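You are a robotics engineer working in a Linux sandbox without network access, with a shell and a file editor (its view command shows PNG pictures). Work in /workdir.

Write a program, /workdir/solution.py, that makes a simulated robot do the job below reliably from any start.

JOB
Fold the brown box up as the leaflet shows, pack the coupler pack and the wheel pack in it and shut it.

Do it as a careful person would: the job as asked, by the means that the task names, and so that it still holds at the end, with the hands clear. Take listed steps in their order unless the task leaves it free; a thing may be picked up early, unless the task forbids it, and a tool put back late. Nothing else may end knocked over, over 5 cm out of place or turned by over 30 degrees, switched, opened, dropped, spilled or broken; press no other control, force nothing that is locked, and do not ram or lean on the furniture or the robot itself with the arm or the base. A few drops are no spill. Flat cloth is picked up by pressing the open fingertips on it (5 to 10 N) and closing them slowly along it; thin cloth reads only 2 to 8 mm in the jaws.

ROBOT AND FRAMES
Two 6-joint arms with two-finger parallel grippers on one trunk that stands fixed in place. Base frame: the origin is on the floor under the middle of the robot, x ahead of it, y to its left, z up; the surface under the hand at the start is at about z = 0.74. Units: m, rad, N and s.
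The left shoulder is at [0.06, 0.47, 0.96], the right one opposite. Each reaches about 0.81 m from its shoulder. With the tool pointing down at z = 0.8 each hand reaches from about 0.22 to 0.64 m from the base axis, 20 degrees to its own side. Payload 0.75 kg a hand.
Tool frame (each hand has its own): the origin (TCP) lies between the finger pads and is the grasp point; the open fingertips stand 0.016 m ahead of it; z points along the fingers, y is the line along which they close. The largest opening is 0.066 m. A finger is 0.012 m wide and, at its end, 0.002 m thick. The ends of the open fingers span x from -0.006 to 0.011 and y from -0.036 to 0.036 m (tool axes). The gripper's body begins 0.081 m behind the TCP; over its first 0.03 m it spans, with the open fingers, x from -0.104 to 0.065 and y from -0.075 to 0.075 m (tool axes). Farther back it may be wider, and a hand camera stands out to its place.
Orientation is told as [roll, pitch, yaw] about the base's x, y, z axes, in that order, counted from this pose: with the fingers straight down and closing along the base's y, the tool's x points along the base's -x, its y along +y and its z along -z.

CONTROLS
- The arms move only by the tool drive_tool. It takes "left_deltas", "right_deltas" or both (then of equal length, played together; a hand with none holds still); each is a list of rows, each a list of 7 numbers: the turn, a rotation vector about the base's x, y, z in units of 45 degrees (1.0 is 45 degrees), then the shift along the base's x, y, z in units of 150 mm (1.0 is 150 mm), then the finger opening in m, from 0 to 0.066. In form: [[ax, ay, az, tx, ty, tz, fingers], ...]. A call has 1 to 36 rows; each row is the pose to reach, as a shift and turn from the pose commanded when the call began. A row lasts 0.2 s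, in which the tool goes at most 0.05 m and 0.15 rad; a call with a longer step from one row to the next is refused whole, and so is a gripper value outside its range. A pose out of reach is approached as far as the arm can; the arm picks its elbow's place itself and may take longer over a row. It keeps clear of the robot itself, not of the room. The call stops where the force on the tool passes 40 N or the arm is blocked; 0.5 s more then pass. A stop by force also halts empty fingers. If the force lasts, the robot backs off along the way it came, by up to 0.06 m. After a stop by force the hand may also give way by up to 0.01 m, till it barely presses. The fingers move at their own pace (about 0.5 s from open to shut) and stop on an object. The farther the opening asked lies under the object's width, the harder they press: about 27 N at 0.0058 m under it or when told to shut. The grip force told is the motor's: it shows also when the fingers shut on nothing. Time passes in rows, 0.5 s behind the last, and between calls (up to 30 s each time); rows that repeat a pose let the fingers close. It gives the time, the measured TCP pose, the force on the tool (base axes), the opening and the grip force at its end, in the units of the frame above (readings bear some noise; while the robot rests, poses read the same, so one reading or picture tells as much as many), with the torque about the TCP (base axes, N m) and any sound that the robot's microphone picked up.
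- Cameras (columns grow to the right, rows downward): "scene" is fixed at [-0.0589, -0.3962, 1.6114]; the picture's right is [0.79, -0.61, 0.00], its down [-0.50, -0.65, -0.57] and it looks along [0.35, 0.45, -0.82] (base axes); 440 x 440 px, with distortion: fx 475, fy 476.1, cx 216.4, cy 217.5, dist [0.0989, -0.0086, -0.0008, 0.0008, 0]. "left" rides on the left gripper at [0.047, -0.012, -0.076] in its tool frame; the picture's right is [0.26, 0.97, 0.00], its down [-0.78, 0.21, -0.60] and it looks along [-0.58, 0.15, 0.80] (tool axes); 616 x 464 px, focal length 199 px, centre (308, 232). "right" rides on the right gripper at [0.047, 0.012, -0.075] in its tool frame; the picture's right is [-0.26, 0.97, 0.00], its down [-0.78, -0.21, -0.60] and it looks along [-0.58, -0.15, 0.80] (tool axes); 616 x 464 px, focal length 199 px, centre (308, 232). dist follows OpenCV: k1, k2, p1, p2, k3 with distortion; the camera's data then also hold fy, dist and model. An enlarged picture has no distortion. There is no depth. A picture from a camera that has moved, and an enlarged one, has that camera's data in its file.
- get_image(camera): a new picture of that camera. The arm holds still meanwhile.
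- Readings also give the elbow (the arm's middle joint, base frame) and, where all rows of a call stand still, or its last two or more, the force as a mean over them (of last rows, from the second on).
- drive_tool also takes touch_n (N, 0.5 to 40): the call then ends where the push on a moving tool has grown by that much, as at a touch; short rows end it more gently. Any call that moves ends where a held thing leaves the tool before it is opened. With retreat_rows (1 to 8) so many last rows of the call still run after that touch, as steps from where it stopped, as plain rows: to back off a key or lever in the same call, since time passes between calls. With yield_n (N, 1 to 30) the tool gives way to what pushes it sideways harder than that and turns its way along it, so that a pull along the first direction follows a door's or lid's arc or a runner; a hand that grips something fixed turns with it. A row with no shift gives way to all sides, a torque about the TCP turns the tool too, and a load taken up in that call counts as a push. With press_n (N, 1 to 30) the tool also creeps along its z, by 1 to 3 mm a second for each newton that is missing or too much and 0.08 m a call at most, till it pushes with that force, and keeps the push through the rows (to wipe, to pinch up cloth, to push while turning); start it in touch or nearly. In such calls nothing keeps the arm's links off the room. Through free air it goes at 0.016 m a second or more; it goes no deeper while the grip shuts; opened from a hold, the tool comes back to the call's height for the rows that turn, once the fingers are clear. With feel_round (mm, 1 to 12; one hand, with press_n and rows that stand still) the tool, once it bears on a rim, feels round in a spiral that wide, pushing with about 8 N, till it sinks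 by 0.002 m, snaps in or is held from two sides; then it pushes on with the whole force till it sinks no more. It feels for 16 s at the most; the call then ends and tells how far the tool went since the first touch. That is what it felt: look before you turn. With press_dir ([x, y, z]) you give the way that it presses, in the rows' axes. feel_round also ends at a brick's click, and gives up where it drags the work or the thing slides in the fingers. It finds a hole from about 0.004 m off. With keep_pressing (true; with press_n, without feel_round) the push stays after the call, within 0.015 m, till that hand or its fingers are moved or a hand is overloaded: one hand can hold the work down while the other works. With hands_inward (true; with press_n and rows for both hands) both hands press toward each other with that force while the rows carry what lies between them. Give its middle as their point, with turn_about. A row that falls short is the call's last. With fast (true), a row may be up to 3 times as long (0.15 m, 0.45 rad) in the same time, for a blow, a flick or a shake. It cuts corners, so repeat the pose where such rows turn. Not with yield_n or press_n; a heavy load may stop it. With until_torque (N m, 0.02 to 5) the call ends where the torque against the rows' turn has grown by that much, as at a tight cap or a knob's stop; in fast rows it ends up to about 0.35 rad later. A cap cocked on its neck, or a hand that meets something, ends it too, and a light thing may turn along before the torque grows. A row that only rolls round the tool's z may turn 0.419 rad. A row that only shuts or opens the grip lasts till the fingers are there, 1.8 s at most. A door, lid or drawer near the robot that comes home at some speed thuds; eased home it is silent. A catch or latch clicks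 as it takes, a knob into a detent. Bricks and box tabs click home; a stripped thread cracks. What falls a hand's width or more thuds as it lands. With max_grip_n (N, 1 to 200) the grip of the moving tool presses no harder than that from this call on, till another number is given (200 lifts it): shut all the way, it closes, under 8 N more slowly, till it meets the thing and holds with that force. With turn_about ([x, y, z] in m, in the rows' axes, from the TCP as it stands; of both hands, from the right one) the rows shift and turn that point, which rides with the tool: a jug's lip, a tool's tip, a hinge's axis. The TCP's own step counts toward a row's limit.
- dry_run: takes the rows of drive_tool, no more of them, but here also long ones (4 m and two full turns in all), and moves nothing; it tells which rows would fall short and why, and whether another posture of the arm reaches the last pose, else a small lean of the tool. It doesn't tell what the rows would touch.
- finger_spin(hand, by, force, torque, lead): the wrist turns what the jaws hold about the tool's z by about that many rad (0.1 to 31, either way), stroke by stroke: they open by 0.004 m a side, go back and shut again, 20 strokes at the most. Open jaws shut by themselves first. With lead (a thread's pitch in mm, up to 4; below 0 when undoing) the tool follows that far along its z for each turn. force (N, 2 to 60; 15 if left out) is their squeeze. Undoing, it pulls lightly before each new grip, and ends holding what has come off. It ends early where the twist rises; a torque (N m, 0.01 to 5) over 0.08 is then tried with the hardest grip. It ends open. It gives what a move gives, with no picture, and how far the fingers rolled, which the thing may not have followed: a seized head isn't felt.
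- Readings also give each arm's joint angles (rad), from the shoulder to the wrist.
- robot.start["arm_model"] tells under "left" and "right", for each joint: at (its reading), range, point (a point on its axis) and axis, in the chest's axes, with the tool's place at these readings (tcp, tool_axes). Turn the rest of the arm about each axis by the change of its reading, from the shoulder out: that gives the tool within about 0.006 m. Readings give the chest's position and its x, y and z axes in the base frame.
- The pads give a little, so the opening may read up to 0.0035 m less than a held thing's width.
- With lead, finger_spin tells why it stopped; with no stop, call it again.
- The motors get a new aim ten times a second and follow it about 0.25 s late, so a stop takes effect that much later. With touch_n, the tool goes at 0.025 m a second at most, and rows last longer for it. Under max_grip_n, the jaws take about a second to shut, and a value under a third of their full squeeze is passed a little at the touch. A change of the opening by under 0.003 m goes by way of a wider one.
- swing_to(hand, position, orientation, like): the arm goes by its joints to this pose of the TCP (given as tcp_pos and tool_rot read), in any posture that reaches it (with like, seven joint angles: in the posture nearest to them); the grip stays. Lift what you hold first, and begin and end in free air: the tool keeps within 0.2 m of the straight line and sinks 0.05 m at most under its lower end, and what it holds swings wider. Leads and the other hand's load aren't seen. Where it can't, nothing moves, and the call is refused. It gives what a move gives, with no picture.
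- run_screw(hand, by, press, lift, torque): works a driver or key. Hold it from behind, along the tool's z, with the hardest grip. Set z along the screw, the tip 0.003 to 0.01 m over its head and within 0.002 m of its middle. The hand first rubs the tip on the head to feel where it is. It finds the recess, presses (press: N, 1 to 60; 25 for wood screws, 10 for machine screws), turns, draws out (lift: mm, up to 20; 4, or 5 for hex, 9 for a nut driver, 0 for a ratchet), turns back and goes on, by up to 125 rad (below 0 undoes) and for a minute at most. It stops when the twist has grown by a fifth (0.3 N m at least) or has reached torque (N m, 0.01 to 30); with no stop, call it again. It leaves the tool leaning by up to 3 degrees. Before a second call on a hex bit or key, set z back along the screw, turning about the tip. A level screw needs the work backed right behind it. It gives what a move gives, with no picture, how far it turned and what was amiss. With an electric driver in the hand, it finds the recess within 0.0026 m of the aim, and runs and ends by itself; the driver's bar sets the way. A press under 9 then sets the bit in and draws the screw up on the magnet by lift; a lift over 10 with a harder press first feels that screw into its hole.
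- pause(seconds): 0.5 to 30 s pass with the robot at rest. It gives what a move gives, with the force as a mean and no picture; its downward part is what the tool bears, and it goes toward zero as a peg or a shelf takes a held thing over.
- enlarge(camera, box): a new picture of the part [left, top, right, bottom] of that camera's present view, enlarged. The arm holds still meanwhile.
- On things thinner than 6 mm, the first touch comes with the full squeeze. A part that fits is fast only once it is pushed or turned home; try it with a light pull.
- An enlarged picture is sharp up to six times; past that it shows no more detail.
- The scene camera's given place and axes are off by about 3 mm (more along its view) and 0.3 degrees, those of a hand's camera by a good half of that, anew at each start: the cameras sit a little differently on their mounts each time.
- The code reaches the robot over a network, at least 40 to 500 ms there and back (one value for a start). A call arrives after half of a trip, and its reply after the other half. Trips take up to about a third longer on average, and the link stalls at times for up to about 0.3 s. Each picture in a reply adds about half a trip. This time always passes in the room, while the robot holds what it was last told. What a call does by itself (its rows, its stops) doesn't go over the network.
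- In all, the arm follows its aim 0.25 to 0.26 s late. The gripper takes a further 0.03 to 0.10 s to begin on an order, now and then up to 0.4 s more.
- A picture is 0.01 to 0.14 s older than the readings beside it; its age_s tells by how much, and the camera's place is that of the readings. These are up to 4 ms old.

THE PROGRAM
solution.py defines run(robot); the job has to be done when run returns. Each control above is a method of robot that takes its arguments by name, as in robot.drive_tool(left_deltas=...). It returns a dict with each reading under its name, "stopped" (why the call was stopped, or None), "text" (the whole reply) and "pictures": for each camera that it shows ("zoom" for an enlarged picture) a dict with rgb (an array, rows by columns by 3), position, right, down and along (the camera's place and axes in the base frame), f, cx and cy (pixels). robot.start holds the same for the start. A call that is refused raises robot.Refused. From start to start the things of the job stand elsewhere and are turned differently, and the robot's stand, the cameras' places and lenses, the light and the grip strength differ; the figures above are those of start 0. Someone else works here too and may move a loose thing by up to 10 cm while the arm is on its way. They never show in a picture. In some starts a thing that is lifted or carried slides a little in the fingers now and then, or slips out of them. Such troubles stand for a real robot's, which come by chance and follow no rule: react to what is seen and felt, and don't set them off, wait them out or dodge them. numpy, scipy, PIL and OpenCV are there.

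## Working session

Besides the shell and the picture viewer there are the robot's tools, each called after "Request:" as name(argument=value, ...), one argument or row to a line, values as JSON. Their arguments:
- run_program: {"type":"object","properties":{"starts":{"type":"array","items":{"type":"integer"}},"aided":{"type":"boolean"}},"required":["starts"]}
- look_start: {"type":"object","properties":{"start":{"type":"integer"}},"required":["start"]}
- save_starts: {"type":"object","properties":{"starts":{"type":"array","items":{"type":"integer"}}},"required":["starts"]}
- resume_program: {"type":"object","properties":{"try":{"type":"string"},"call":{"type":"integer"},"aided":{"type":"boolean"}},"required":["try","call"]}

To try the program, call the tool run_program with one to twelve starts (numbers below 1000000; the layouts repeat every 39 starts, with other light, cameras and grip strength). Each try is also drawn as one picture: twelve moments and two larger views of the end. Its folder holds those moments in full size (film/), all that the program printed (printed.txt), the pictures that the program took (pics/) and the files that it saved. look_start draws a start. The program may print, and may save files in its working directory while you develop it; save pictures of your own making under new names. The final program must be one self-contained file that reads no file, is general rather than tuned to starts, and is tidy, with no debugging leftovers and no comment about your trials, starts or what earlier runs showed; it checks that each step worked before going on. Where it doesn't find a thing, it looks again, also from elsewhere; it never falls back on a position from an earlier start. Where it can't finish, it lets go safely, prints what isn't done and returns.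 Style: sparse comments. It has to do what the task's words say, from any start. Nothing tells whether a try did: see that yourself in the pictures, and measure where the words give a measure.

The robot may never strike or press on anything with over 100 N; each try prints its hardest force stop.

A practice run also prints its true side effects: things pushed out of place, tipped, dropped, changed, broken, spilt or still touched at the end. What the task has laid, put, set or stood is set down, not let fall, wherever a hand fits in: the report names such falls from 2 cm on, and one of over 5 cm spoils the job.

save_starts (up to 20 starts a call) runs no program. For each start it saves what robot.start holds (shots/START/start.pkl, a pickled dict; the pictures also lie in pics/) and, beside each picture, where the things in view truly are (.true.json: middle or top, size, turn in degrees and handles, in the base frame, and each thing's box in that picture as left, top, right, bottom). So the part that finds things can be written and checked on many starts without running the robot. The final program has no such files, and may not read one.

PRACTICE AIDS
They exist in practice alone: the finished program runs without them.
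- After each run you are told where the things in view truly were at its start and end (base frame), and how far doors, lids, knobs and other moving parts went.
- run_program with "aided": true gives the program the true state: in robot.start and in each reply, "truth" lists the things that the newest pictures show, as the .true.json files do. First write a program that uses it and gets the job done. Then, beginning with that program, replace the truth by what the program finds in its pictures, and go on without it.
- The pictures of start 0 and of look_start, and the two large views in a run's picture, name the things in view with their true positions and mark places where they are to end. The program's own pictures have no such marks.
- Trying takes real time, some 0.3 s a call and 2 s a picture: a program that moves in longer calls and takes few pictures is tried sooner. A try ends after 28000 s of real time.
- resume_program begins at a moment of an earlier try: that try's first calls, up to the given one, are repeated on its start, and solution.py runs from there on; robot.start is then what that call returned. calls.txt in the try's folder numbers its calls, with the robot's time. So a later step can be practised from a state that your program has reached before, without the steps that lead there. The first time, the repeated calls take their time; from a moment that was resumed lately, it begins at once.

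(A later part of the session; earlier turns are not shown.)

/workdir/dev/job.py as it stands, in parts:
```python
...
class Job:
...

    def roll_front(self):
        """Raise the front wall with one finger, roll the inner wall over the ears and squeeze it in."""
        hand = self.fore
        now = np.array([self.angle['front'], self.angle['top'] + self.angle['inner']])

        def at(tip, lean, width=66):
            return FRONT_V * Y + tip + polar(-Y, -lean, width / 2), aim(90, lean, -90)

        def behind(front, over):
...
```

Request:
run_program(
  starts=[15,16,29,7,57,0,9,22],
  aided=true,
)

```text
start 15: the program ran to its end; ended at 767 s after 305 calls; force stops 2, the hardest at 40 N; side effects: none; picture: runs/053_start15/film.png
truly, at the start (base frame, m): brown box middle [0.291, -0.063, 0.741], turned -18.0 degrees; coupler pack middle [0.324, 0.294, 0.748], turned -49.0 degrees; brown box inside top [0.291, -0.062, 0.743], turned -18.0 degrees; wheel pack middle [0.422, -0.434, 0.748], turned 94.0 degrees; brown box back wall middle [0.32, 0.027, 0.741], turned to -0.0 degrees (shut 90.0, open 0.0); brown box lid middle [0.348, 0.112, 0.741], turned to -0.0 degrees (shut 90.0, open 0.0); brown box right lid wing middle [0.455, 0.08, 0.741], turned to 0.0 degrees (shut 90.0, open 0.0); brown box right back ear middle [0.436, -0.012, 0.741], turned to 0.0 degrees (shut 90.0, open 0.0); brown box lid flap middle [0.375, 0.193, 0.741], turned to 0.0 degrees (shut 90.0, open 0.0); brown box left lid wing middle [0.244, 0.149, 0.741], turned to 0.0 degrees (shut 90.0, open 0.0); brown box left back ear middle [0.204, 0.064, 0.741], turned to 0.0 degrees (shut 90.0, open 0.0); box leaflet middle [0.607, 0.051, 0.873],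 turned -88.0 degrees; brown box right side middle [0.407, -0.101, 0.741], turned to 0.0 degrees (shut 90.0, open 0.0); blue lead middle [0.501, -0.532, 0.743]; brown box left side middle [0.175, -0.025, 0.741], turned to -0.0 degrees (shut 90.0, open 0.0); brown box right front ear middle [0.377, -0.191, 0.741], turned to -0.0 degrees (shut 90.0, open 0.0)
truly, at the end (base frame, m): brown box wall top middle [0.357, -0.082, 0.793], turned to 88.5 degrees (shut 90.0, open 0.0); brown box front wall middle [0.356, -0.086, 0.767], turned to 89.4 degrees (shut 90.0, open 0.0); brown box lid flap middle [0.357, -0.074, 0.77], turned to 86.6 degrees (shut 90.0, open 0.0); brown box inner wall middle [0.357, -0.079, 0.768], turned to 90.7 degrees (shut 90.0, open 0.0); brown box lid middle [0.359, -0.009, 0.792], turned to 93.1 degrees (shut 90.0, open 0.0); brown box left lid wing middle [0.267, -0.009, 0.773], turned to 89.8 degrees (shut 90.0, open 0.0); brown box right side middle [0.455, -0.019, 0.767], turned to 89.7 degrees (shut 90.0, open 0.0); brown box left side middle [0.262, -0.013, 0.767], turned to 89.8 degrees (shut 90.0, open 0.0); brown box back wall middle [0.361, 0.054, 0.767], turned to 87.5 degrees (shut 90.0, open 0.0); box leaflet middle [0.607, 0.051, 0.873], turned -88.0 degrees
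truly, parts that move: brown box back wall turns from 90 (shut) to 0 (open) degrees: -0 at the start, -3 to 90.5 on the way, 87.5 at the end; brown box lid turns from 90 (shut) to 0 (open) degrees: -0 at the start, -4.5 to 93.7 on the way, 93.1 at the end; brown box right lid wing turns from 90 (shut) to 0 (open) degrees: 0 at the start, 0 to 154.1 on the way, 90.5 at the end; brown box right back ear turns from 90 (shut) to 0 (open) degrees: 0 at the start, -56.4 to 150.6 on the way, 89.8 at the end; brown box lid flap turns from 90 (shut) to 0 (open) degrees: 0 at the start, -31.7 to 120.7 on the way, 86.6 at the end; brown box left lid wing turns from 90 (shut) to 0 (open) degrees: 0 at the start, 0 to 152.7 on the way, 89.8 at the end; brown box left back ear turns from 90 (shut) to 0 (open) degrees: 0 at the start, -65.9 to 151 on the way, 89.5 at the end; brown box right side turns from 90 (shut) to 0 (open) degrees: 0 at the start, 0 to 154.4 on the way, 89.7 at the end

start 16: the program ran to its end; ended at 444 s after 112 calls; force stops 0; side effects: none; picture: runs/053_start16/film.png
truly, at the start (base frame, m): brown box middle [0.446, -0.029, 0.741], turned 1.0 degrees; coupler pack middle [0.525, 0.347, 0.748], turned 39.0 degrees; brown box inside top [0.446, -0.028, 0.743], turned 1.0 degrees; wheel pack middle [0.381, -0.305, 0.748], turned 77.0 degrees; brown box left front ear middle [0.325, -0.127, 0.741], turned to -0.0 degrees (shut 90.0, open 0.0); brown box left lid wing middle [0.331, 0.156, 0.741], turned to 0.0 degrees (shut 90.0, open 0.0); brown box left back ear middle [0.322, 0.063, 0.741], turned to 0.0 degrees (shut 90.0, open 0.0); brown box left side middle [0.323, -0.032, 0.741], turned to 0.0 degrees (shut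 90.0, open 0.0); brown box front wall middle [0.447, -0.124, 0.741], turned to -0.0 degrees (shut 90.0, open 0.0); brown box lid middle [0.442, 0.155, 0.741], turned to -0.0 degrees (shut 90.0, open 0.0); brown box wall top middle [0.448, -0.153, 0.741], turned to -0.0 degrees (shut 90.0, open 0.0); brown box back wall middle [0.444, 0.065, 0.741], turned to -0.0 degrees (shut 90.0, open 0.0); brown box inner wall middle [0.448, -0.181, 0.741], turned to -0.0 degrees (shut 90.0, open 0.0); brown box lid flap middle [0.441, 0.24, 0.741], turned to 0.0 degrees (shut 90.0, open 0.0); brown box right lid wing middle [0.553, 0.16, 0.741], turned to 0.0 degrees (shut 90.0, open 0.0); brown box right front ear middle [0.569, -0.122, 0.741], turned to -0.0 degrees (shut 90.0, open 0.0)
truly, at the end (base frame, m): brown box middle [0.366, -0.003, 0.742], turned -2.0 degrees; coupler pack middle [0.525, 0.347, 0.748], turned 39.0 degrees; brown box inside top [0.366, -0.001, 0.743], turned -2.0 degrees; wheel pack middle [0.381, -0.305, 0.748], turned 77.0 degrees; brown box wall top middle [0.362, -0.126, 0.742], turned to 0.2 degrees (shut 90.0, open 0.0); brown box inner wall middle [0.361, -0.155, 0.742], turned to -0.0 degrees (shut 90.0, open 0.0); brown box front wall middle [0.363, -0.097, 0.742], turned to 0.1 degrees (shut 90.0, open 0.0); brown box lid flap middle [0.376, 0.267, 0.742], turned to 0.1 degrees (shut 90.0, open 0.0); brown box lid middle [0.373, 0.182, 0.742], turned to -0.0 degrees (shut 90.0, open 0.0); brown box left lid wing middle [0.262, 0.189, 0.742], turned to 0.1 degrees (shut 90.0, open 0.0); brown box left front ear middle [0.241, -0.093, 0.742], turned to 0.0 degrees (shut 90.0, open 0.0); brown box right front ear middle [0.484, -0.102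, 0.744], turned to 0.1 degrees (shut 90.0, open 0.0); brown box right lid wing middle [0.484, 0.181, 0.742], turned to 0.1 degrees (shut 90.0, open 0.0); brown box back wall middle [0.369, 0.092, 0.742], turned to -0.0 degrees (shut 90.0, open 0.0); brown box left side middle [0.244, 0.002, 0.742], turned to 0.0 degrees (shut 90.0, open 0.0); brown box left back ear middle [0.247, 0.096, 0.741], turned to -0.0 degrees (shut 90.0, open 0.0)
truly, parts that move: brown box left front ear turns from 90 (shut) to 0 (open) degrees: -0 at the start, -0 to -0 on the way, 0 at the end; brown box left lid wing turns from 90 (shut) to 0 (open) degrees: 0 at the start, 0 to 0.1 on the way, 0.1 at the end; brown box left back ear turns from 90 (shut) to 0 (open) degrees: 0 at the start, 0 to 0 on the way, -0 at the end; brown box left side turns from 90 (shut) to 0 (open) degrees: 0 at the start, 0 to 0 on the way, 0 at the end; brown box front wall turns from 90 (shut) to 0 (open) degrees: -0 at the start, -0 to 0.1 on the way, 0.1 at the end; brown box lid turns from 90 (shut) to 0 (open) degrees: -0 at the start, -0.1 to -0 on the way, -0 at the end; brown box wall top turns from 90 (shut) to 0 (open) degrees: -0 at the start, -0 to 0.3 on the way, 0.2 at the end; brown box back wall turns from 90 (shut) to 0 (open) degrees: -0 at the start, -0.1 to 0.2 on the way, -0 at the end

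start 29: the program ran to its end; ended at 228 s after 88 calls; force stops 0; side effects: none; picture: runs/053_start29/film.png
truly, at the start (base frame, m): brown box middle [0.436, -0.114, 0.741], turned 27.0 degrees; coupler pack middle [0.506, 0.356, 0.748], turned 27.0 degrees; brown box inside top [0.435, -0.113, 0.743], turned 27.0 degrees; wheel pack middle [0.393, -0.397, 0.748], turned 155.0 degrees; brown box lid flap middle [0.315, 0.126, 0.741], turned to -0.0 degrees (shut 90.0, open 0.0); brown box left front ear middle [0.369, -0.254, 0.741], turned to -0.0 degrees (shut 90.0, open 0.0); brown box lid middle [0.353, 0.05, 0.741], turned to -0.0 degrees (shut 90.0, open 0.0); brown box left lid wing middle [0.253, 0.003, 0.741], turned to 0.0 degrees (shut 90.0, open 0.0); brown box left side middle [0.326, -0.169, 0.741], turned to 0.0 degrees (shut 90.0, open 0.0); brown box back wall middle [0.393, -0.03, 0.741], turned to -0.0 degrees (shut 90.0, open 0.0); brown box front wall middle [0.478, -0.199, 0.741], turned to -0.0 degrees (shut 90.0, open 0.0); brown box wall top middle [0.491, -0.225, 0.741], turned to -0.0 degrees (shut 90.0, open 0.0); brown box left back ear middle [0.284, -0.085, 0.741], turned to 0.0 degrees (shut 90.0, open 0.0); brown box right lid wing middle [0.451, 0.103, 0.741], turned to 0.0 degrees (shut 90.0, open 0.0); brown box inner wall middle [0.504, -0.25, 0.741], turned to -0.0 degrees (shut 90.0, open 0.0); brown box right back ear middle [0.503, 0.024, 0.741], turned to 0.0 degrees (shut 90.0, open 0.0)
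truly, at the end (base frame, m): brown box middle [0.383, -0.014, 0.742], turned 3.0 degrees; coupler pack middle [0.506, 0.356, 0.748], turned 27.0 degrees; brown box inside top [0.383, -0.012, 0.743], turned 3.0 degrees; wheel pack middle [0.393, -0.397, 0.748], turned 155.0 degrees; brown box wall top middle [0.389, -0.137, 0.742], turned to 0.3 degrees (shut 90.0, open 0.0); brown box inner wall middle [0.391, -0.166, 0.742], turned to -0.0 degrees (shut 90.0, open 0.0); brown box front wall middle [0.388, -0.108, 0.742], turned to 0.2 degrees (shut 90.0, open 0.0); brown box lid flap middle [0.368, 0.255, 0.742], turned to 0.1 degrees (shut 90.0, open 0.0); brown box lid middle [0.373, 0.17, 0.742], turned to -0.0 degrees (shut 90.0, open 0.0); brown box left front ear middle [0.266, -0.115, 0.742], turned to 0.1 degrees (shut 90.0, open 0.0); brown box left lid wing middle [0.262, 0.167, 0.742], turned to 0.1 degrees (shut 90.0, open 0.0); brown box right lid wing middle [0.484, 0.179, 0.742], turned to 0.2 degrees (shut 90.0, open 0.0); brown box back wall middle [0.378, 0.081, 0.742], turned to -0.0 degrees (shut 90.0, open 0.0); brown box left side middle [0.261, -0.02, 0.742], turned to 0.2 degrees (shut 90.0, open 0.0); brown box right front ear middle [0.51, -0.102, 0.742], turned to 0.1 degrees (shut 90.0, open 0.0); brown box left back ear middle [0.256, 0.074, 0.742], turned to 0.1 degrees (shut 90.0, open 0.0)
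truly, parts that move: brown box lid flap turns from 90 (shut) to 0 (open) degrees: -0 at the start, -0 to 0.1 on the way, 0.1 at the end; brown box left front ear turns from 90 (shut) to 0 (open) degrees: -0 at the start, -0 to 0.1 on the way, 0.1 at the end; brown box lid turns from 90 (shut) to 0 (open) degrees: -0 at the start, -0.1 to -0 on the way, -0 at the end; brown box left lid wing turns from 90 (shut) to 0 (open) degrees: 0 at the start, 0 to 0.2 on the way, 0.1 at the end; brown box left side turns from 90 (shut) to 0 (open) degrees: 0 at the start, 0 to 0.2 on the way, 0.2 at the end; brown box back wall turns from 90 (shut) to 0 (open) degrees: -0 at the start, -0 to 0.1 on the way, -0 at the end; brown box front wall turns from 90 (shut) to 0 (open) degrees: -0 at the start, -0 to 0.2 on the way, 0.2 at the end; brown box wall top turns from 90 (shut) to 0 (open) degrees: -0 at the start, -0 to 0.3 on the way, 0.3 at the end

start 7: the program ran to its end; ended at 705 s after 269 calls; force stops 0; side effects: none; picture: runs/053_start7/film.png
truly, at the start (base frame, m): brown box middle [0.411, -0.176, 0.741], turned -2.0 degrees; coupler pack middle [0.368, 0.237, 0.748], turned -45.0 degrees; brown box inside top [0.411, -0.174, 0.743], turned -2.0 degrees; wheel pack middle [0.627, -0.479, 0.748], turned -51.0 degrees; brown box left lid wing middle [0.306, 0.015, 0.741], turned to 0.0 degrees (shut 90.0, open 0.0); brown box left back ear middle [0.292, -0.078, 0.741], turned to 0.0 degrees (shut 90.0, open 0.0); brown box lid middle [0.417, 0.009, 0.741], turned to -0.0 degrees (shut 90.0, open 0.0); brown box lid flap middle [0.419, 0.093, 0.741], turned to 0.0 degrees (shut 90.0, open 0.0); brown box back wall middle [0.414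, -0.081, 0.741], turned to -0.0 degrees (shut 90.0, open 0.0); brown box left side middle [0.289, -0.172, 0.741], turned to 0.0 degrees (shut 90.0, open 0.0); brown box right lid wing middle [0.528, 0.008, 0.741], turned to 0.0 degrees (shut 90.0, open 0.0); brown box right back ear middle [0.536, -0.085, 0.741], turned to 0.0 degrees (shut 90.0, open 0.0); brown box left front ear middle [0.286, -0.267, 0.741], turned to -0.0 degrees (shut 90.0, open 0.0); brown box front wall middle [0.408, -0.27, 0.741], turned to -0.0 degrees (shut 90.0, open 0.0)
truly, at the end (base frame, m): brown box wall top middle [0.362, -0.085, 0.793], turned to 85.6 degrees (shut 90.0, open 0.0); brown box front wall middle [0.362, -0.088, 0.767], turned to 89.5 degrees (shut 90.0, open 0.0); brown box lid flap middle [0.363, -0.077, 0.77], turned to 86.5 degrees (shut 90.0, open 0.0); brown box inner wall middle [0.363, -0.081, 0.768], turned to 93.6 degrees (shut 90.0, open 0.0); brown box lid middle [0.365, -0.012, 0.792], turned to 93.2 degrees (shut 90.0, open 0.0); brown box left lid wing middle [0.273, -0.011, 0.772], turned to 89.8 degrees (shut 90.0, open 0.0); brown box left side middle [0.269, -0.015, 0.767], turned to 90.0 degrees (shut 90.0, open 0.0); brown box right side middle [0.462, -0.023, 0.767], turned to 90.0 degrees (shut 90.0, open 0.0); brown box back wall middle [0.368, 0.051, 0.767], turned to 87.6 degrees (shut 90.0, open 0.0); box leaflet middle [0.717, -0.14, 0.873], turned -86.0 degrees
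truly, parts that move: brown box left lid wing turns from 90 (shut) to 0 (open) degrees: 0 at the start, 0 to 152.7 on the way, 89.8 at the end; brown box left back ear turns from 90 (shut) to 0 (open) degrees: 0 at the start, -62.4 to 151.4 on the way, 90.1 at the end; brown box lid turns from 90 (shut) to 0 (open) degrees: -0 at the start, -4.2 to 93.2 on the way, 93.2 at the end; brown box lid flap turns from 90 (shut) to 0 (open) degrees: 0 at the start, -35.4 to 122.6 on the way, 86.5 at the end; brown box back wall turns from 90 (shut) to 0 (open) degrees: -0 at the start, -2.2 to 90.5 on the way, 87.6 at the end; brown box left side turns from 90 (shut) to 0 (open) degrees: 0 at the start, 0 to 156 on the way, 90 at the end; brown box right lid wing turns from 90 (shut) to 0 (open) degrees: 0 at the start, 0 to 153.4 on the way, 90.2 at the end; brown box right back ear turns from 90 (shut) to 0 (open) degrees: 0 at the start, -69.4 to 151.3 on the way, 90.1 at the end

start 57: the program ran to its end; ended at 381 s after 133 calls; force stops 1, the hardest at 40 N; side effects: none; picture: runs/053_start57/film.png
truly, at the start (base frame, m): brown box middle [0.416, -0.039, 0.741], turned 9.0 degrees; coupler pack middle [0.314, 0.39, 0.748], turned 87.0 degrees; brown box inside top [0.416, -0.038, 0.743], turned 9.0 degrees; wheel pack middle [0.368, -0.308, 0.748], turned -43.0 degrees; brown box left front ear middle [0.311, -0.153, 0.741], turned to -0.0 degrees (shut 90.0, open 0.0); brown box left side middle [0.295, -0.059, 0.741], turned to 0.0 degrees (shut 90.0, open 0.0); brown box lid flap middle [0.372, 0.226, 0.741], turned to 0.0 degrees (shut 90.0, open 0.0); brown box lid middle [0.386, 0.142, 0.741], turned to -0.0 degrees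 (shut 90.0, open 0.0); brown box front wall middle [0.431, -0.133, 0.741], turned to -0.0 degrees (shut 90.0, open 0.0); brown box wall top middle [0.436, -0.161, 0.741], turned to -0.0 degrees (shut 90.0, open 0.0); brown box inner wall middle [0.441, -0.189, 0.741], turned to -0.0 degrees (shut 90.0, open 0.0); brown box left lid wing middle [0.276, 0.127, 0.741], turned to 0.0 degrees (shut 90.0, open 0.0); brown box right lid wing middle [0.495, 0.163, 0.741], turned to 0.0 degrees (shut 90.0, open 0.0); brown box back wall middle [0.401, 0.054, 0.741], turned to -0.0 degrees (shut 90.0, open 0.0); brown box left back ear middle [0.28, 0.034, 0.741], turned to 0.0 degrees (shut 90.0, open 0.0); brown box right back ear middle [0.521, 0.073, 0.741], turned to 0.0 degrees (shut 90.0, open 0.0)
truly, at the end (base frame, m): brown box middle [0.37, -0.014, 0.742], turned -3.0 degrees; coupler pack middle [0.314, 0.39, 0.748], turned 87.0 degrees; brown box inside top [0.37, -0.012, 0.743], turned -3.0 degrees; wheel pack middle [0.368, -0.308, 0.748], turned -43.0 degrees; brown box left front ear middle [0.301, -0.074, 0.765], turned to 94.0 degrees (shut 90.0, open 0.0); brown box right front ear middle [0.435, -0.086, 0.769], turned to 84.9 degrees (shut 90.0, open 0.0); brown box wall top middle [0.363, -0.138, 0.742], turned to 0.3 degrees (shut 90.0, open 0.0); brown box lid flap middle [0.384, 0.255, 0.742], turned to 0.2 degrees (shut 90.0, open 0.0); brown box inner wall middle [0.362, -0.166, 0.742], turned to -0.0 degrees (shut 90.0, open 0.0); brown box front wall middle [0.365, -0.109, 0.742], turned to 0.0 degrees (shut 90.0, open 0.0); brown box lid middle [0.38, 0.17, 0.741], turned to 0.0 degrees (shut 90.0, open 0.0); brown box left lid wing middle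 [0.269, 0.179, 0.742], turned to 0.7 degrees (shut 90.0, open 0.0); brown box left side middle [0.275, -0.009, 0.767], turned to 94.0 degrees (shut 90.0, open 0.0); brown box left back ear middle [0.264, 0.081, 0.768], turned to -34.7 degrees (shut 90.0, open 0.0); brown box right side middle [0.468, -0.019, 0.767], turned to 87.0 degrees (shut 90.0, open 0.0); brown box back wall middle [0.375, 0.08, 0.742], turned to -0.1 degrees (shut 90.0, open 0.0)
truly, parts that move: brown box left front ear turns from 90 (shut) to 0 (open) degrees: -0 at the start, -64.8 to 94.1 on the way, 94 at the end; brown box left side turns from 90 (shut) to 0 (open) degrees: 0 at the start, 0 to 156.6 on the way, 94 at the end; brown box lid flap turns from 90 (shut) to 0 (open) degrees: 0 at the start, 0 to 0.2 on the way, 0.2 at the end; brown box lid turns from 90 (shut) to 0 (open) degrees: -0 at the start, -0.3 to 0.5 on the way, 0 at the end; brown box front wall turns from 90 (shut) to 0 (open) degrees: -0 at the start, -0 to 0.7 on the way, 0 at the end; brown box wall top turns from 90 (shut) to 0 (open) degrees: -0 at the start, -0 to 0.5 on the way, 0.3 at the end; brown box inner wall turns from 90 (shut) to 0 (open) degrees: -0 at the start, -0 to -0 on the way, -0 at the end; brown box left lid wing turns from 90 (shut) to 0 (open) degrees: 0 at the start, 0 to 0.7 on the way, 0.7 at the end

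start 0: the program ran to its end; ended at 693 s after 254 calls; force stops 0; side effects: none; picture: runs/053_start0/film.png
truly, at the start (base frame, m): brown box middle [0.331, -0.067, 0.741], turned 9.0 degrees; coupler pack middle [0.415, 0.407, 0.748], turned 114.0 degrees; brown box inside top [0.331, -0.065, 0.743], turned 9.0 degrees; wheel pack middle [0.339, -0.337, 0.748], turned 120.0 degrees; brown box inner wall middle [0.354, -0.217, 0.741], turned to -0.0 degrees (shut 90.0, open 0.0); brown box wall top middle [0.35, -0.189, 0.741], turned to -0.0 degrees (shut 90.0, open 0.0); brown box front wall middle [0.346, -0.161, 0.741], turned to -0.0 degrees (shut 90.0, open 0.0); brown box right front ear middle [0.466, -0.142, 0.741], turned to -0.0 degrees (shut 90.0, open 0.0); brown box left front ear middle [0.225, -0.18, 0.741], turned to -0.0 degrees (shut 90.0, open 0.0); brown box right side middle [0.452, -0.048, 0.741], turned to 0.0 degrees (shut 90.0, open 0.0); brown box lid middle [0.303, 0.115, 0.741], turned to -0.0 degrees (shut 90.0, open 0.0); brown box lid flap middle [0.29, 0.199, 0.741], turned to 0.0 degrees (shut 90.0, open 0.0); brown box right lid wing middle [0.412, 0.135, 0.741], turned to 0.0 degrees (shut 90.0, open 0.0); brown box back wall middle [0.316, 0.027, 0.741], turned to -0.0 degrees (shut 90.0, open 0.0); brown box left side middle [0.21, -0.086, 0.741], turned to 0.0 degrees (shut 90.0, open 0.0); blue lead middle [0.501, -0.482, 0.743]
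truly, at the end (base frame, m): brown box wall top middle [0.377, -0.076, 0.793], turned to 85.4 degrees (shut 90.0, open 0.0); brown box front wall middle [0.377, -0.08, 0.767], turned to 89.5 degrees (shut 90.0, open 0.0); brown box inner wall middle [0.377, -0.072, 0.768], turned to 93.8 degrees (shut 90.0, open 0.0); brown box lid flap middle [0.378, -0.068, 0.767], turned to 85.3 degrees (shut 90.0, open 0.0); brown box lid middle [0.381, -0.003, 0.79], turned to 94.4 degrees (shut 90.0, open 0.0); brown box left lid wing middle [0.289, -0.001, 0.771], turned to 90.1 degrees (shut 90.0, open 0.0); brown box left side middle [0.284, -0.006, 0.767], turned to 89.9 degrees (shut 90.0, open 0.0); brown box back wall middle [0.384, 0.06, 0.767], turned to 87.6 degrees (shut 90.0, open 0.0); brown box right side middle [0.477, -0.015, 0.767], turned to 90.2 degrees (shut 90.0, open 0.0); box leaflet middle [0.651, 0.021, 0.873], turned -101.0 degrees
truly, parts that move: brown box inner wall turns from 90 (shut) to 0 (open) degrees: -0 at the start, -0 to 110.3 on the way, 93.8 at the end; brown box wall top turns from 90 (shut) to 0 (open) degrees: -0 at the start, -0.4 to 97.1 on the way, 85.4 at the end; brown box front wall turns from 90 (shut) to 0 (open) degrees: -0 at the start, -1.9 to 90.5 on the way, 89.5 at the end; brown box right front ear turns from 90 (shut) to 0 (open) degrees: -0 at the start, -72.6 to 143.8 on the way, 89.6 at the end; brown box left front ear turns from 90 (shut) to 0 (open) degrees: -0 at the start, -50.8 to 144.4 on the way, 89.6 at the end; brown box right side turns from 90 (shut) to 0 (open) degrees: 0 at the start, 0 to 159.1 on the way, 90.2 at the end; brown box lid turns from 90 (shut) to 0 (open) degrees: -0 at the start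, -4.4 to 94.4 on the way, 94.4 at the end; brown box lid flap turns from 90 (shut) to 0 (open) degrees: 0 at the start, -30.2 to 118 on the way, 85.3 at the end

start 9: the program ran to its end; ended at 455 s after 129 calls; force stops 0; side effects: none; picture: runs/053_start9/film.png
truly, at the start (base frame, m): brown box middle [0.357, -0.129, 0.741], turned 4.0 degrees; coupler pack middle [0.404, 0.294, 0.748], turned -12.0 degrees; brown box inside top [0.357, -0.128, 0.743], turned 4.0 degrees; wheel pack middle [0.375, -0.39, 0.748], turned -90.0 degrees; brown box inner wall middle [0.368, -0.281, 0.741], turned to -0.0 degrees (shut 90.0, open 0.0); brown box wall top middle [0.366, -0.253, 0.741], turned to -0.0 degrees (shut 90.0, open 0.0); brown box right front ear middle [0.486, -0.215, 0.741], turned to -0.0 degrees (shut 90.0, open 0.0); brown box front wall middle [0.364, -0.224, 0.741], turned to -0.0 degrees (shut 90.0, open 0.0); brown box left lid wing middle [0.233, 0.049, 0.741], turned to 0.0 degrees (shut 90.0, open 0.0); brown box lid middle [0.344, 0.054, 0.741], turned to -0.0 degrees (shut 90.0, open 0.0); brown box lid flap middle [0.338, 0.139, 0.741], turned to 0.0 degrees (shut 90.0, open 0.0); brown box back wall middle [0.35, -0.035, 0.741], turned to -0.0 degrees (shut 90.0, open 0.0); brown box left back ear middle [0.229, -0.044, 0.741], turned to 0.0 degrees (shut 90.0, open 0.0); brown box right side middle [0.479, -0.121, 0.741], turned to 0.0 degrees (shut 90.0, open 0.0); brown box left front ear middle [0.243, -0.233, 0.741], turned to -0.0 degrees (shut 90.0, open 0.0); brown box right lid wing middle [0.455, 0.065, 0.741], turned to 0.0 degrees (shut 90.0, open 0.0)
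truly, at the end (base frame, m): brown box middle [0.346, 0.0, 0.741], turned -1.0 degrees; coupler pack middle [0.403, 0.349, 0.748], turned -86.0 degrees; brown box inside top [0.346, 0.002, 0.743], turned -1.0 degrees; wheel pack middle [0.375, -0.39, 0.748], turned -90.0 degrees; brown box wall top middle [0.343, -0.124, 0.742], turned to 0.4 degrees (shut 90.0, open 0.0); brown box inner wall middle [0.343, -0.152, 0.742], turned to -0.0 degrees (shut 90.0, open 0.0); brown box lid flap middle [0.353, 0.269, 0.742], turned to 0.1 degrees (shut 90.0, open 0.0); brown box front wall middle [0.344, -0.095, 0.742], turned to 0.1 degrees (shut 90.0, open 0.0); brown box lid middle [0.351, 0.184, 0.741], turned to -0.0 degrees (shut 90.0, open 0.0); brown box right front ear middle [0.466, -0.098, 0.745], turned to 0.0 degrees (shut 90.0, open 0.0); brown box right lid wing middle [0.462, 0.184, 0.742], turned to 0.2 degrees (shut 90.0, open 0.0); brown box left lid wing middle [0.24, 0.19, 0.742], turned to 0.1 degrees (shut 90.0, open 0.0); brown box back wall middle [0.349, 0.095, 0.741], turned to 0.0 degrees (shut 90.0, open 0.0); brown box left front ear middle [0.222, -0.092, 0.742], turned to 0.2 degrees (shut 90.0, open 0.0); brown box right side middle [0.468, -0.003, 0.745], turned to 8.3 degrees (shut 90.0, open 0.0); brown box right back ear middle [0.47, 0.091, 0.745], turned to 0.0 degrees (shut 90.0, open 0.0)
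truly, parts that move: brown box inner wall turns from 90 (shut) to 0 (open) degrees: -0 at the start, -0 to -0 on the way, -0 at the end; brown box wall top turns from 90 (shut) to 0 (open) degrees: -0 at the start, -0 to 0.5 on the way, 0.4 at the end; brown box right front ear turns from 90 (shut) to 0 (open) degrees: -0 at the start, -0 to 0.1 on the way, 0 at the end; brown box front wall turns from 90 (shut) to 0 (open) degrees: -0 at the start, -0.1 to 0.2 on the way, 0.1 at the end; brown box left lid wing turns from 90 (shut) to 0 (open) degrees: 0 at the start, 0 to 0.2 on the way, 0.1 at the end; brown box lid turns from 90 (shut) to 0 (open) degrees: -0 at the start, -0.3 to 0.1 on the way, -0 at the end; brown box lid flap turns from 90 (shut) to 0 (open) degrees: 0 at the start, 0 to 0.1 on the way, 0.1 at the end; brown box back wall turns from 90 (shut) to 0 (open) degrees: -0 at the start, -0.1 to 0.3 on the way, 0 at the end

start 22: the program ran to its end; ended at 330 s after 121 calls; force stops 1, the hardest at 40 N; side effects: none; picture: runs/053_start22/film.png
truly, at the start (base frame, m): brown box middle [0.425, -0.063, 0.741], turned 165.0 degrees; coupler pack middle [0.47, 0.285, 0.748], turned 101.0 degrees; brown box inside top [0.424, -0.065, 0.743], turned 165.0 degrees; wheel pack middle [0.375, -0.446, 0.748], turned 11.0 degrees; brown box right front ear middle [0.331, 0.06, 0.741], turned to -0.0 degrees (shut 90.0, open 0.0); brown box right side middle [0.307, -0.032, 0.741], turned to 0.0 degrees (shut 90.0, open 0.0); brown box front wall middle [0.449, 0.028, 0.741], turned to -0.0 degrees (shut 90.0, open 0.0); brown box wall top middle [0.457, 0.056, 0.741], turned to -0.0 degrees (shut 90.0, open 0.0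); brown box inner wall middle [0.464, 0.084, 0.741], turned to -0.0 degrees (shut 90.0, open 0.0); brown box right back ear middle [0.283, -0.123, 0.741], turned to 0.0 degrees (shut 90.0, open 0.0); brown box right lid wing middle [0.269, -0.216, 0.741], turned to 0.0 degrees (shut 90.0, open 0.0); brown box back wall middle [0.4, -0.155, 0.741], turned to -0.0 degrees (shut 90.0, open 0.0); brown box lid middle [0.377, -0.241, 0.741], turned to -0.0 degrees (shut 90.0, open 0.0); brown box lid flap middle [0.355, -0.323, 0.741], turned to 0.0 degrees (shut 90.0, open 0.0); brown box left front ear middle [0.567, -0.003, 0.741], turned to -0.0 degrees (shut 90.0, open 0.0); brown box left lid wing middle [0.484, -0.273, 0.741], turned to 0.0 degrees (shut 90.0, open 0.0)
truly, at the end (base frame, m): brown box middle [0.347, 0.011, 0.742], turned -172.0 degrees; coupler pack middle [0.47, 0.285, 0.748], turned 101.0 degrees; brown box inside top [0.347, 0.01, 0.743], turned -172.0 degrees; wheel pack middle [0.375, -0.446, 0.748], turned 11.0 degrees; brown box left front ear middle [0.404, 0.09, 0.767], turned to 82.8 degrees (shut 90.0, open 0.0); brown box right front ear middle [0.258, 0.086, 0.767], turned to 43.7 degrees (shut 90.0, open 0.0); brown box wall top middle [0.329, 0.134, 0.742], turned to 0.8 degrees (shut 90.0, open 0.0); brown box inner wall middle [0.325, 0.162, 0.742], turned to -0.0 degrees (shut 90.0, open 0.0); brown box front wall middle [0.333, 0.105, 0.741], turned to 0.0 degrees (shut 90.0, open 0.0); brown box lid flap middle [0.385, -0.255, 0.742], turned to 0.4 degrees (shut 90.0, open 0.0); brown box lid middle [0.373, -0.171, 0.742], turned to 0.0 degrees (shut 90.0, open 0.0); brown box left side middle [0.442, 0.025, 0.767], turned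 to 89.3 degrees (shut 90.0, open 0.0); brown box right lid wing middle [0.263, -0.19, 0.742], turned to 0.4 degrees (shut 90.0, open 0.0); brown box right back ear middle [0.256, -0.096, 0.767], turned to -17.3 degrees (shut 90.0, open 0.0); brown box right side middle [0.251, -0.003, 0.767], turned to 89.2 degrees (shut 90.0, open 0.0); brown box left lid wing middle [0.483, -0.158, 0.742], turned to 0.3 degrees (shut 90.0, open 0.0)
truly, parts that move: brown box right front ear turns from 90 (shut) to 0 (open) degrees: -0 at the start, -60.7 to 94.1 on the way, 43.7 at the end; brown box right side turns from 90 (shut) to 0 (open) degrees: 0 at the start, 0 to 155.4 on the way, 89.2 at the end; brown box front wall turns from 90 (shut) to 0 (open) degrees: -0 at the start, -0.1 to 0.8 on the way, 0 at the end; brown box wall top turns from 90 (shut) to 0 (open) degrees: -0 at the start, -0 to 0.8 on the way, 0.8 at the end; brown box inner wall turns from 90 (shut) to 0 (open) degrees: -0 at the start, -0 to -0 on the way, -0 at the end; brown box right back ear turns from 90 (shut) to 0 (open) degrees: 0 at the start, -60.6 to 0.2 on the way, -17.3 at the end; brown box right lid wing turns from 90 (shut) to 0 (open) degrees: 0 at the start, 0 to 0.4 on the way, 0.4 at the end; brown box back wall turns from 90 (shut) to 0 (open) degrees: -0 at the start, -2.5 to 0.5 on the way, -0 at the end
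```

```bash
cd /workdir && dev/s.py 52
```

```text
(no output)
```

```bash
cd /workdir && dev/s.py 53 | cut -c1-200; for s in 16 9; do grep -E "raise_side|pic r|##" runs/053_start$s/notes.txt | sed -n '5,22p' | cut -c1-100 | sed 's/raise_side //' | grep -v ' l: '; done
```

```text
053_start0 DONE qmin 0.81 survey@18 slide@23 sidex2@43 slide@48 sidex2@64 slide@69 sidex2@89 centre@96 earx2@124 rock@133 front@163 tabs@168 back@179 wingx2@202 flap@213 carryx2@238 lid@254
     142 stopped in row 4 (right hand): the held thing left the tool; the commanded pose is now the measured one
053_start15 DONE qmin 0.8 survey@18 carry@30 slide@35 sidex2@55 slidex2@65 sidex2@85 centre@92 ear@105 centre@112 earx4@149 rock@158 frontx2@214 tabs@219 back@230 wingx2@253 flap@264 carryx2@289 lid@3
     100 stopped in row 31 (right hand): the force on the tool passed its limit at 40 N (the readings are from after the stop); the command
      While trying to turn the ears in: a hand was stopped on its way.
      While trying to turn the ears in: the near front ear is not between the fingers.
     121 stopped in row 31 (right hand): the force on the tool passed its limit at 40 N (the readings are from after the stop); the command
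      While trying to turn the ears in: a hand was stopped on its way.
     167 stopped in row 5 (right hand): the held thing left the tool; the commanded pose is now the measured one
      While trying to lock the front wall: the front wall is not between the fingers.
053_start16 FAILED qmin 0.79 survey@18 slide@23 sidex6@75 slide@80 sidex4@112
      Traceback run:1357 main:1367 work:1232 fold_side:889 achieve:816 | Trouble('could not fold up the far side')
053_start22 FAILED qmin 0.74 survey@18 slidex2@28 sidex2@48 slide@53 sidex2@73 centre@80 ear@93 centre@100 earx3@121
     88 stopped in row 33 (left hand): the force on the tool passed its limit at 40 N (the readings are from after the stop); the commande
      While trying to turn the ears in: a hand was stopped on its way.
      While trying to turn the ears in: the near front ear is not between the fingers.
      While trying to turn the ears in: the near front ear is not between the fingers.
      While trying to turn the ears in: the near front ear is not between the fingers.
      Traceback run:1357 main:1367 work:1234 fold_ears:944 achieve:816 | Trouble('could not turn the ears in')
053_start29 FAILED qmin 0.97 survey@18 slidex2@28 sidex10@88
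      While trying to fold up the far side: the right hand cannot reach [ 0.5 -0.   0.8].
      While trying to fold up the far side: the right hand cannot reach [ 0.5 -0.   0.8].
      While trying to fold up the far side: the right hand cannot reach [ 0.5 -0.   0.8].
      While trying to fold up the far side: the right hand cannot reach [ 0.5 -0.   0.8].
      While trying to fold up the far side: the right hand cannot reach [ 0.5 -0.   0.8].
      While trying to fold up the far side: the right hand cannot reach [ 0.5 -0.   0.8].
      While trying to fold up the far side: the right hand cannot reach [ 0.5 -0.   0.8].
      While trying to fold up the far side: the right hand cannot reach [ 0.5 -0.   0.8].
053_start57 FAILED qmin 0.83 survey@18 slide@23 sidex2@35 slide@40 sidex2@60 slide@65 sidex2@85 centre@92 ear@105 centre@112 earx3@133
      While trying to fold up the far side: the right hand cannot reach [ 0.5 -0.   0.8].
      While trying to fold up the far side: the right hand cannot reach [ 0.5 -0.   0.8].
     100 stopped in row 29 (right hand): the force on the tool passed its limit at 40 N (the readings are from after the stop); the command
      While trying to turn the ears in: a hand was stopped on its way.
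      While trying to turn the ears in: the near front ear is not between the fingers.
      While trying to turn the ears in: the near front ear is not between the fingers.
      While trying to turn the ears in: the near front ear is not between the fingers.
      Traceback run:1357 main:1367 work:1234 fold_ears:944 achieve:816 | Trouble('could not turn the ears in')
053_start7 DONE qmin 0.83 survey@18 carry@30 slidex2@40 sidex2@60 slide@65 sidex3@97 centre@104 earx2@132 rock@141 front@177 tabs@182 back@193 wingx2@216 flap@228 carryx2@253 lid@269
     150 stopped in row 4 (right hand): the held thing left the tool; the commanded pose is now the measured one
     153 stopped in row 1 (right hand): the held thing left the tool; the commanded pose is now the measured one
     154 stopped in row 1 (right hand): the held thing left the tool; the commanded pose is now the measured one
053_start9 FAILED qmin 0.85 survey@18 carry@30 slide@35 side@47 slide@52 sidex5@92 slide@97 sidex4@129
      Traceback run:1357 main:1367 work:1232 fold_side:889 achieve:816 | Trouble('could not fold up the far side')
25 t60 r: e 2,-0,-2 F -0,0,2 w66.0/0
26 t62 r: e -0,-3,0 F 21,9,-1 w66.0/0
27 t65 r: e -6,-2,-1 F 15,9,-4 w66.0/0
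  28 pic r 372 -14 -3.0 fs=6
29 t70 r: e -14,-1,-7 F 0,1,2 w66.0/0
  30 pic r 372 -14 -2.9 
## look 35 t91 at 375 -12 -2.5 err 4.1 -0.1 0.2 q0.85/2 fs=51(6) ffe=-9(0) fbe=-11(0)
37 t107 r: e -13,-1,-10 F 2,2,3 w66.0/0
  38 pic r 371 -12 -2.7 
## look 43 t128 at 374 -10 -2.7 err 4.3 -0.8 0.2 q0.83/2
45 t145 r: e -14,-1,-12 F 2,1,2 w66.0/0
  46 pic r 369 -10 -2.8 
## look 51 t166 at 373 -8 -2.8 err 4.5 -0.4 0.2 q0.82/2
53 t183 r: e -13,-1,-11 F -1,1,2 w66.0/0
  54 pic r 368 -8 -2.9 
37 t76 r: e 1,-1,-2 F -11,-8,6 w65.7/0
38 t78 r: e -3,-4,-1 F 13,4,-3 w66.0/0
39 t81 r: e -3,-5,-1 F 17,7,-6 w66.0/0
  40 pic r 344 -20 -2.1 fs=27
41 t86 r: e -15,-5,-13 F 1,1,3 w66.0/0
  42 pic r 344 -20 -1.8 fs=8
## look 47 t106 at 339 -19 -1.6 err -3.8 -1.7 0.0 q0.86/2 fs=34(8) ffe=-8(0) fbe=-12(0)
## look 52 t116 at 350 -8 -0.2 err -3.9 -1.4 0.0 q0.88/2
54 t132 r: e -17,-3,-13 F 2,0,3 w65.7/0
  55 pic r 354 -7 -0.3 
## look 60 t153 at 348 -7 -0.5 err -3.9 -1.7 0.0 q0.85/2
62 t169 r: e -16,-2,-13 F 1,1,3 w65.5/0
  63 pic r 351 -5 -0.5 
## look 68 t190 at 346 -5 -0.7 err -4.0 -2.0 0.0 q0.87/2
```

```bash
cd /workdir && f() { awk -v a=$2 -v b=$3 '{k=($1=="##")?$3:$1; if (k+0>0) c=k+0; if (c>=a && c<=b) print}' runs/$1/notes.txt | cut -c1-130 | sed -E 's/ t[0-9]+ / /; s/roll_front //; s/fold_ear //'; }; declare -f f > dev/f.sh; f 053_start22 86 121; echo; f 053_start15 158 214
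```

```text
87 l: e 9,2,7 F 4,5,16 w2.9/24
88 l: e 20,20,5 F 3,-5,5 w13.4/24 !! stopped in row 33 (left hand): the force on the tool passed its limit at 40 N (
!! While trying to turn the ears in: a hand was stopped on its way.
89 let_go l: e 3,-2,2 F 1,1,-1 w2.0/24 r: e 5,2,7 F 6,3,-4 w65.8/0
90 let_go l: e 5,-7,14 F -1,-0,-4 w20.0/0 r: e -0,0,5 F 4,3,-3 w65.8/0
## look 93 at 334 -23 -35.1 err 2.9 1.6 -0.1 q0.88/2 ffe=93(83) nfe=-0(94)
94 take l: e -2,-2,0 F 1,-2,3 w35.4/0 r: e -1,-2,-1 F 8,1,1 w65.8/0
95 take l: e -3,-1,-1 F 2,-4,11 w2.0/24
96 act l: e -1,1,0 F -5,10,2 w2.0/24
97 achieve l: e 0,0,1 F 0,0,-6 w29.9/0
## look 100 at 366 12 2.4 err 1.4 0.2 -0.1 q0.75/2 nfe=-0(55) nbe=-30(-17)
101 act l: e -1,4,-1 F 4,-5,0 w66.0/0 r: e -1,-1,-1 F -4,-1,27 w65.1/0
102 l: e -1,-2,5 F 3,-4,-1 w0.0/17
!! While trying to turn the ears in: the near front ear is not between the fingers.
103 let_go r: e -1,-1,-2 F 6,4,-4 w65.8/0
104 let_go l: e -1,-0,-0 F -1,1,-5 w18.0/0 r: e -2,-3,-2 F 2,2,-5 w65.8/0
## look 107 at 368 12 2.4 err 1.6 0.1 -0.1 q0.85/2 nfe=24(55)
108 act l: e 1,1,5 F 1,-1,-2 w65.6/0 r: e -0,0,-1 F -4,-2,25 w65.1/0
109 l: e 16,-4,23 F 4,9,26 w0.0/17
!! While trying to turn the ears in: the near front ear is not between the fingers.
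110 let_go r: e -1,-0,-3 F 6,4,-5 w65.8/0
111 let_go l: e 0,-0,-1 F -0,1,-5 w18.0/0 r: e -1,-1,-0 F 6,2,-3 w65.8/0
## look 114 at 360 11 3.0 err 1.5 0.0 -0.2 q0.74/2 ns=106(90) nfe=3(44)
115 act l: e -0,1,5 F -0,0,-4 w66.0/0 r: e 1,-2,-1 F -5,-3,24 w65.3/0
116 l: e 19,1,18 F 13,4,16 w5.5/24
!! While trying to turn the ears in: the near front ear is not between the fingers.
117 let_go r: e -0,-0,-3 F 6,3,-5 w65.8/0
118 let_go l: e -0,-1,0 F -0,0,-5 w22.7/0 r: e -2,-1,-1 F 4,2,-5 w65.8/0
## look 121 at 348 12 8.1 err 1.7 0.3 -0.2 q0.88/2
!! Traceback run:1357 main:1367 work:1234 fold_ears:944 achieve:816 | Trouble('could not turn the ears in')

## look 158 at 355 -15 -4.0 err 1.5 0.6 0.0 q0.92/2 front=22
159 l: e -1,-1,-1 F -0,1,19 w20.4/0 r: e -2,-2,-2 F 4,3,-2 w65.8/0
161 r: e 2,2,2 F -5,-7,6 w66.1/0
  162 pic r 355 -15 -3.6 fs=88 ffe=90 nfe=90 front=90 top=64 inner=28 back=0
163 r: e 1,0,0 F -6,-6,5 w48.2/1
  164 pic r 355 -15 -3.6 front=89 top=74
165 r: e 1,-2,-2 F -5,-8,5 w41.2/0
  166 pic r 355 -15 -3.6 fs=90 top=97
167 r: e -3,1,-1 F 1,2,-1 w31.6/1 !! stopped in row 5 (right hand): the held thing left the tool; the commanded po
168 l: e 1,-1,-1 F -1,-5,11 w20.2/0 r: e -2,1,-1 F -3,-2,-0 w31.9/2
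  169 pic r 355 -17 -3.9 inner=52
170 r: e -2,2,4 F -4,-3,3 w31.6/1
  171 pic r 355 -17 -3.9 
172 r: e -1,2,8 F -5,-6,6 w31.6/3
  173 pic r 355 -16 -3.6 
174 r: e 0,2,10 F -6,-7,7 w31.6/3
  175 pic r 355 -16 -3.7 
176 r: e 2,8,14 F 7,11,-7 w18.5/27
  177 pic r 356 -16 -3.0 top=82 inner=84 back=2
178 roll_front
  179 pic r 356 -15 -3.4 inner=86 back=0
180 roll_front
  181 pic r 356 -15 -3.3 top=81
182 roll_front
  183 pic r 356 -15 -3.3 top=80 inner=88
184 roll_front
  185 pic r 356 -15 -3.3 inner=90
186 roll_front
  187 pic r 357 -15 -3.0 top=78
!! While trying to lock the front wall: the front wall is not between the fingers.
188 let_go l: e 5,-4,13 F 6,-7,-5 w38.4/0
189 let_go l: e 1,-0,9 F 4,-3,-0 w38.4/0 r: e 7,6,17 F -1,-0,-5 w31.4/0
## look 192 at 361 -4 -3.0 err 2.1 1.5 0.1 q0.95/2 front=52 top=87(56) inner=19(54)
193 l: e -2,-1,-1 F 0,1,20 w19.9/0 r: e -0,-0,4 F 2,3,-2 w66.1/0
194 r: e -1,1,-1 F -7,-10,2 w66.1/0
  195 pic r 359 -5 -3.0 ffe=90 nfe=90 front=90
196 r: e 1,-2,-1 F 8,6,-4 w48.2/1
  197 pic r 361 -4 -2.4 front=81
198 r: e -2,-4,-4 F -6,-9,3 w48.2/1
  199 pic r 361 -4 -2.3 ffe=89 nfe=89 front=75 top=62 inner=58
200 r: e -1,-1,-1 F -6,-7,6 w41.2/1
  201 pic r 361 -4 -2.3 front=82 top=55 inner=74
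202 r: e -5,-4,-9 F -5,-6,4 w31.4/1
  203 pic r 361 -4 -2.4 front=88 top=82 inner=80
204 r: e -3,2,-2 F 5,10,1 w9.5/27
  205 pic r 361 -6 -2.1 front=90 top=70 inner=108
206 roll_front
  207 pic r 361 -7 -2.1 
208 r: e -1,-0,3 F 2,5,20 w9.0/17
  209 pic r 361 -7 -2.1 top=79 inner=102
210 r: e 1,-1,1 F -1,-1,-5 w25.8/0
  211 pic r 361 -7 -2.2 inner=99
## look 214 at 361 -2 -2.3 err 2.2 1.7 0.1 q0.89/2 ffe=100(90) front=94(90) top=49(80) inner=124(99)
```

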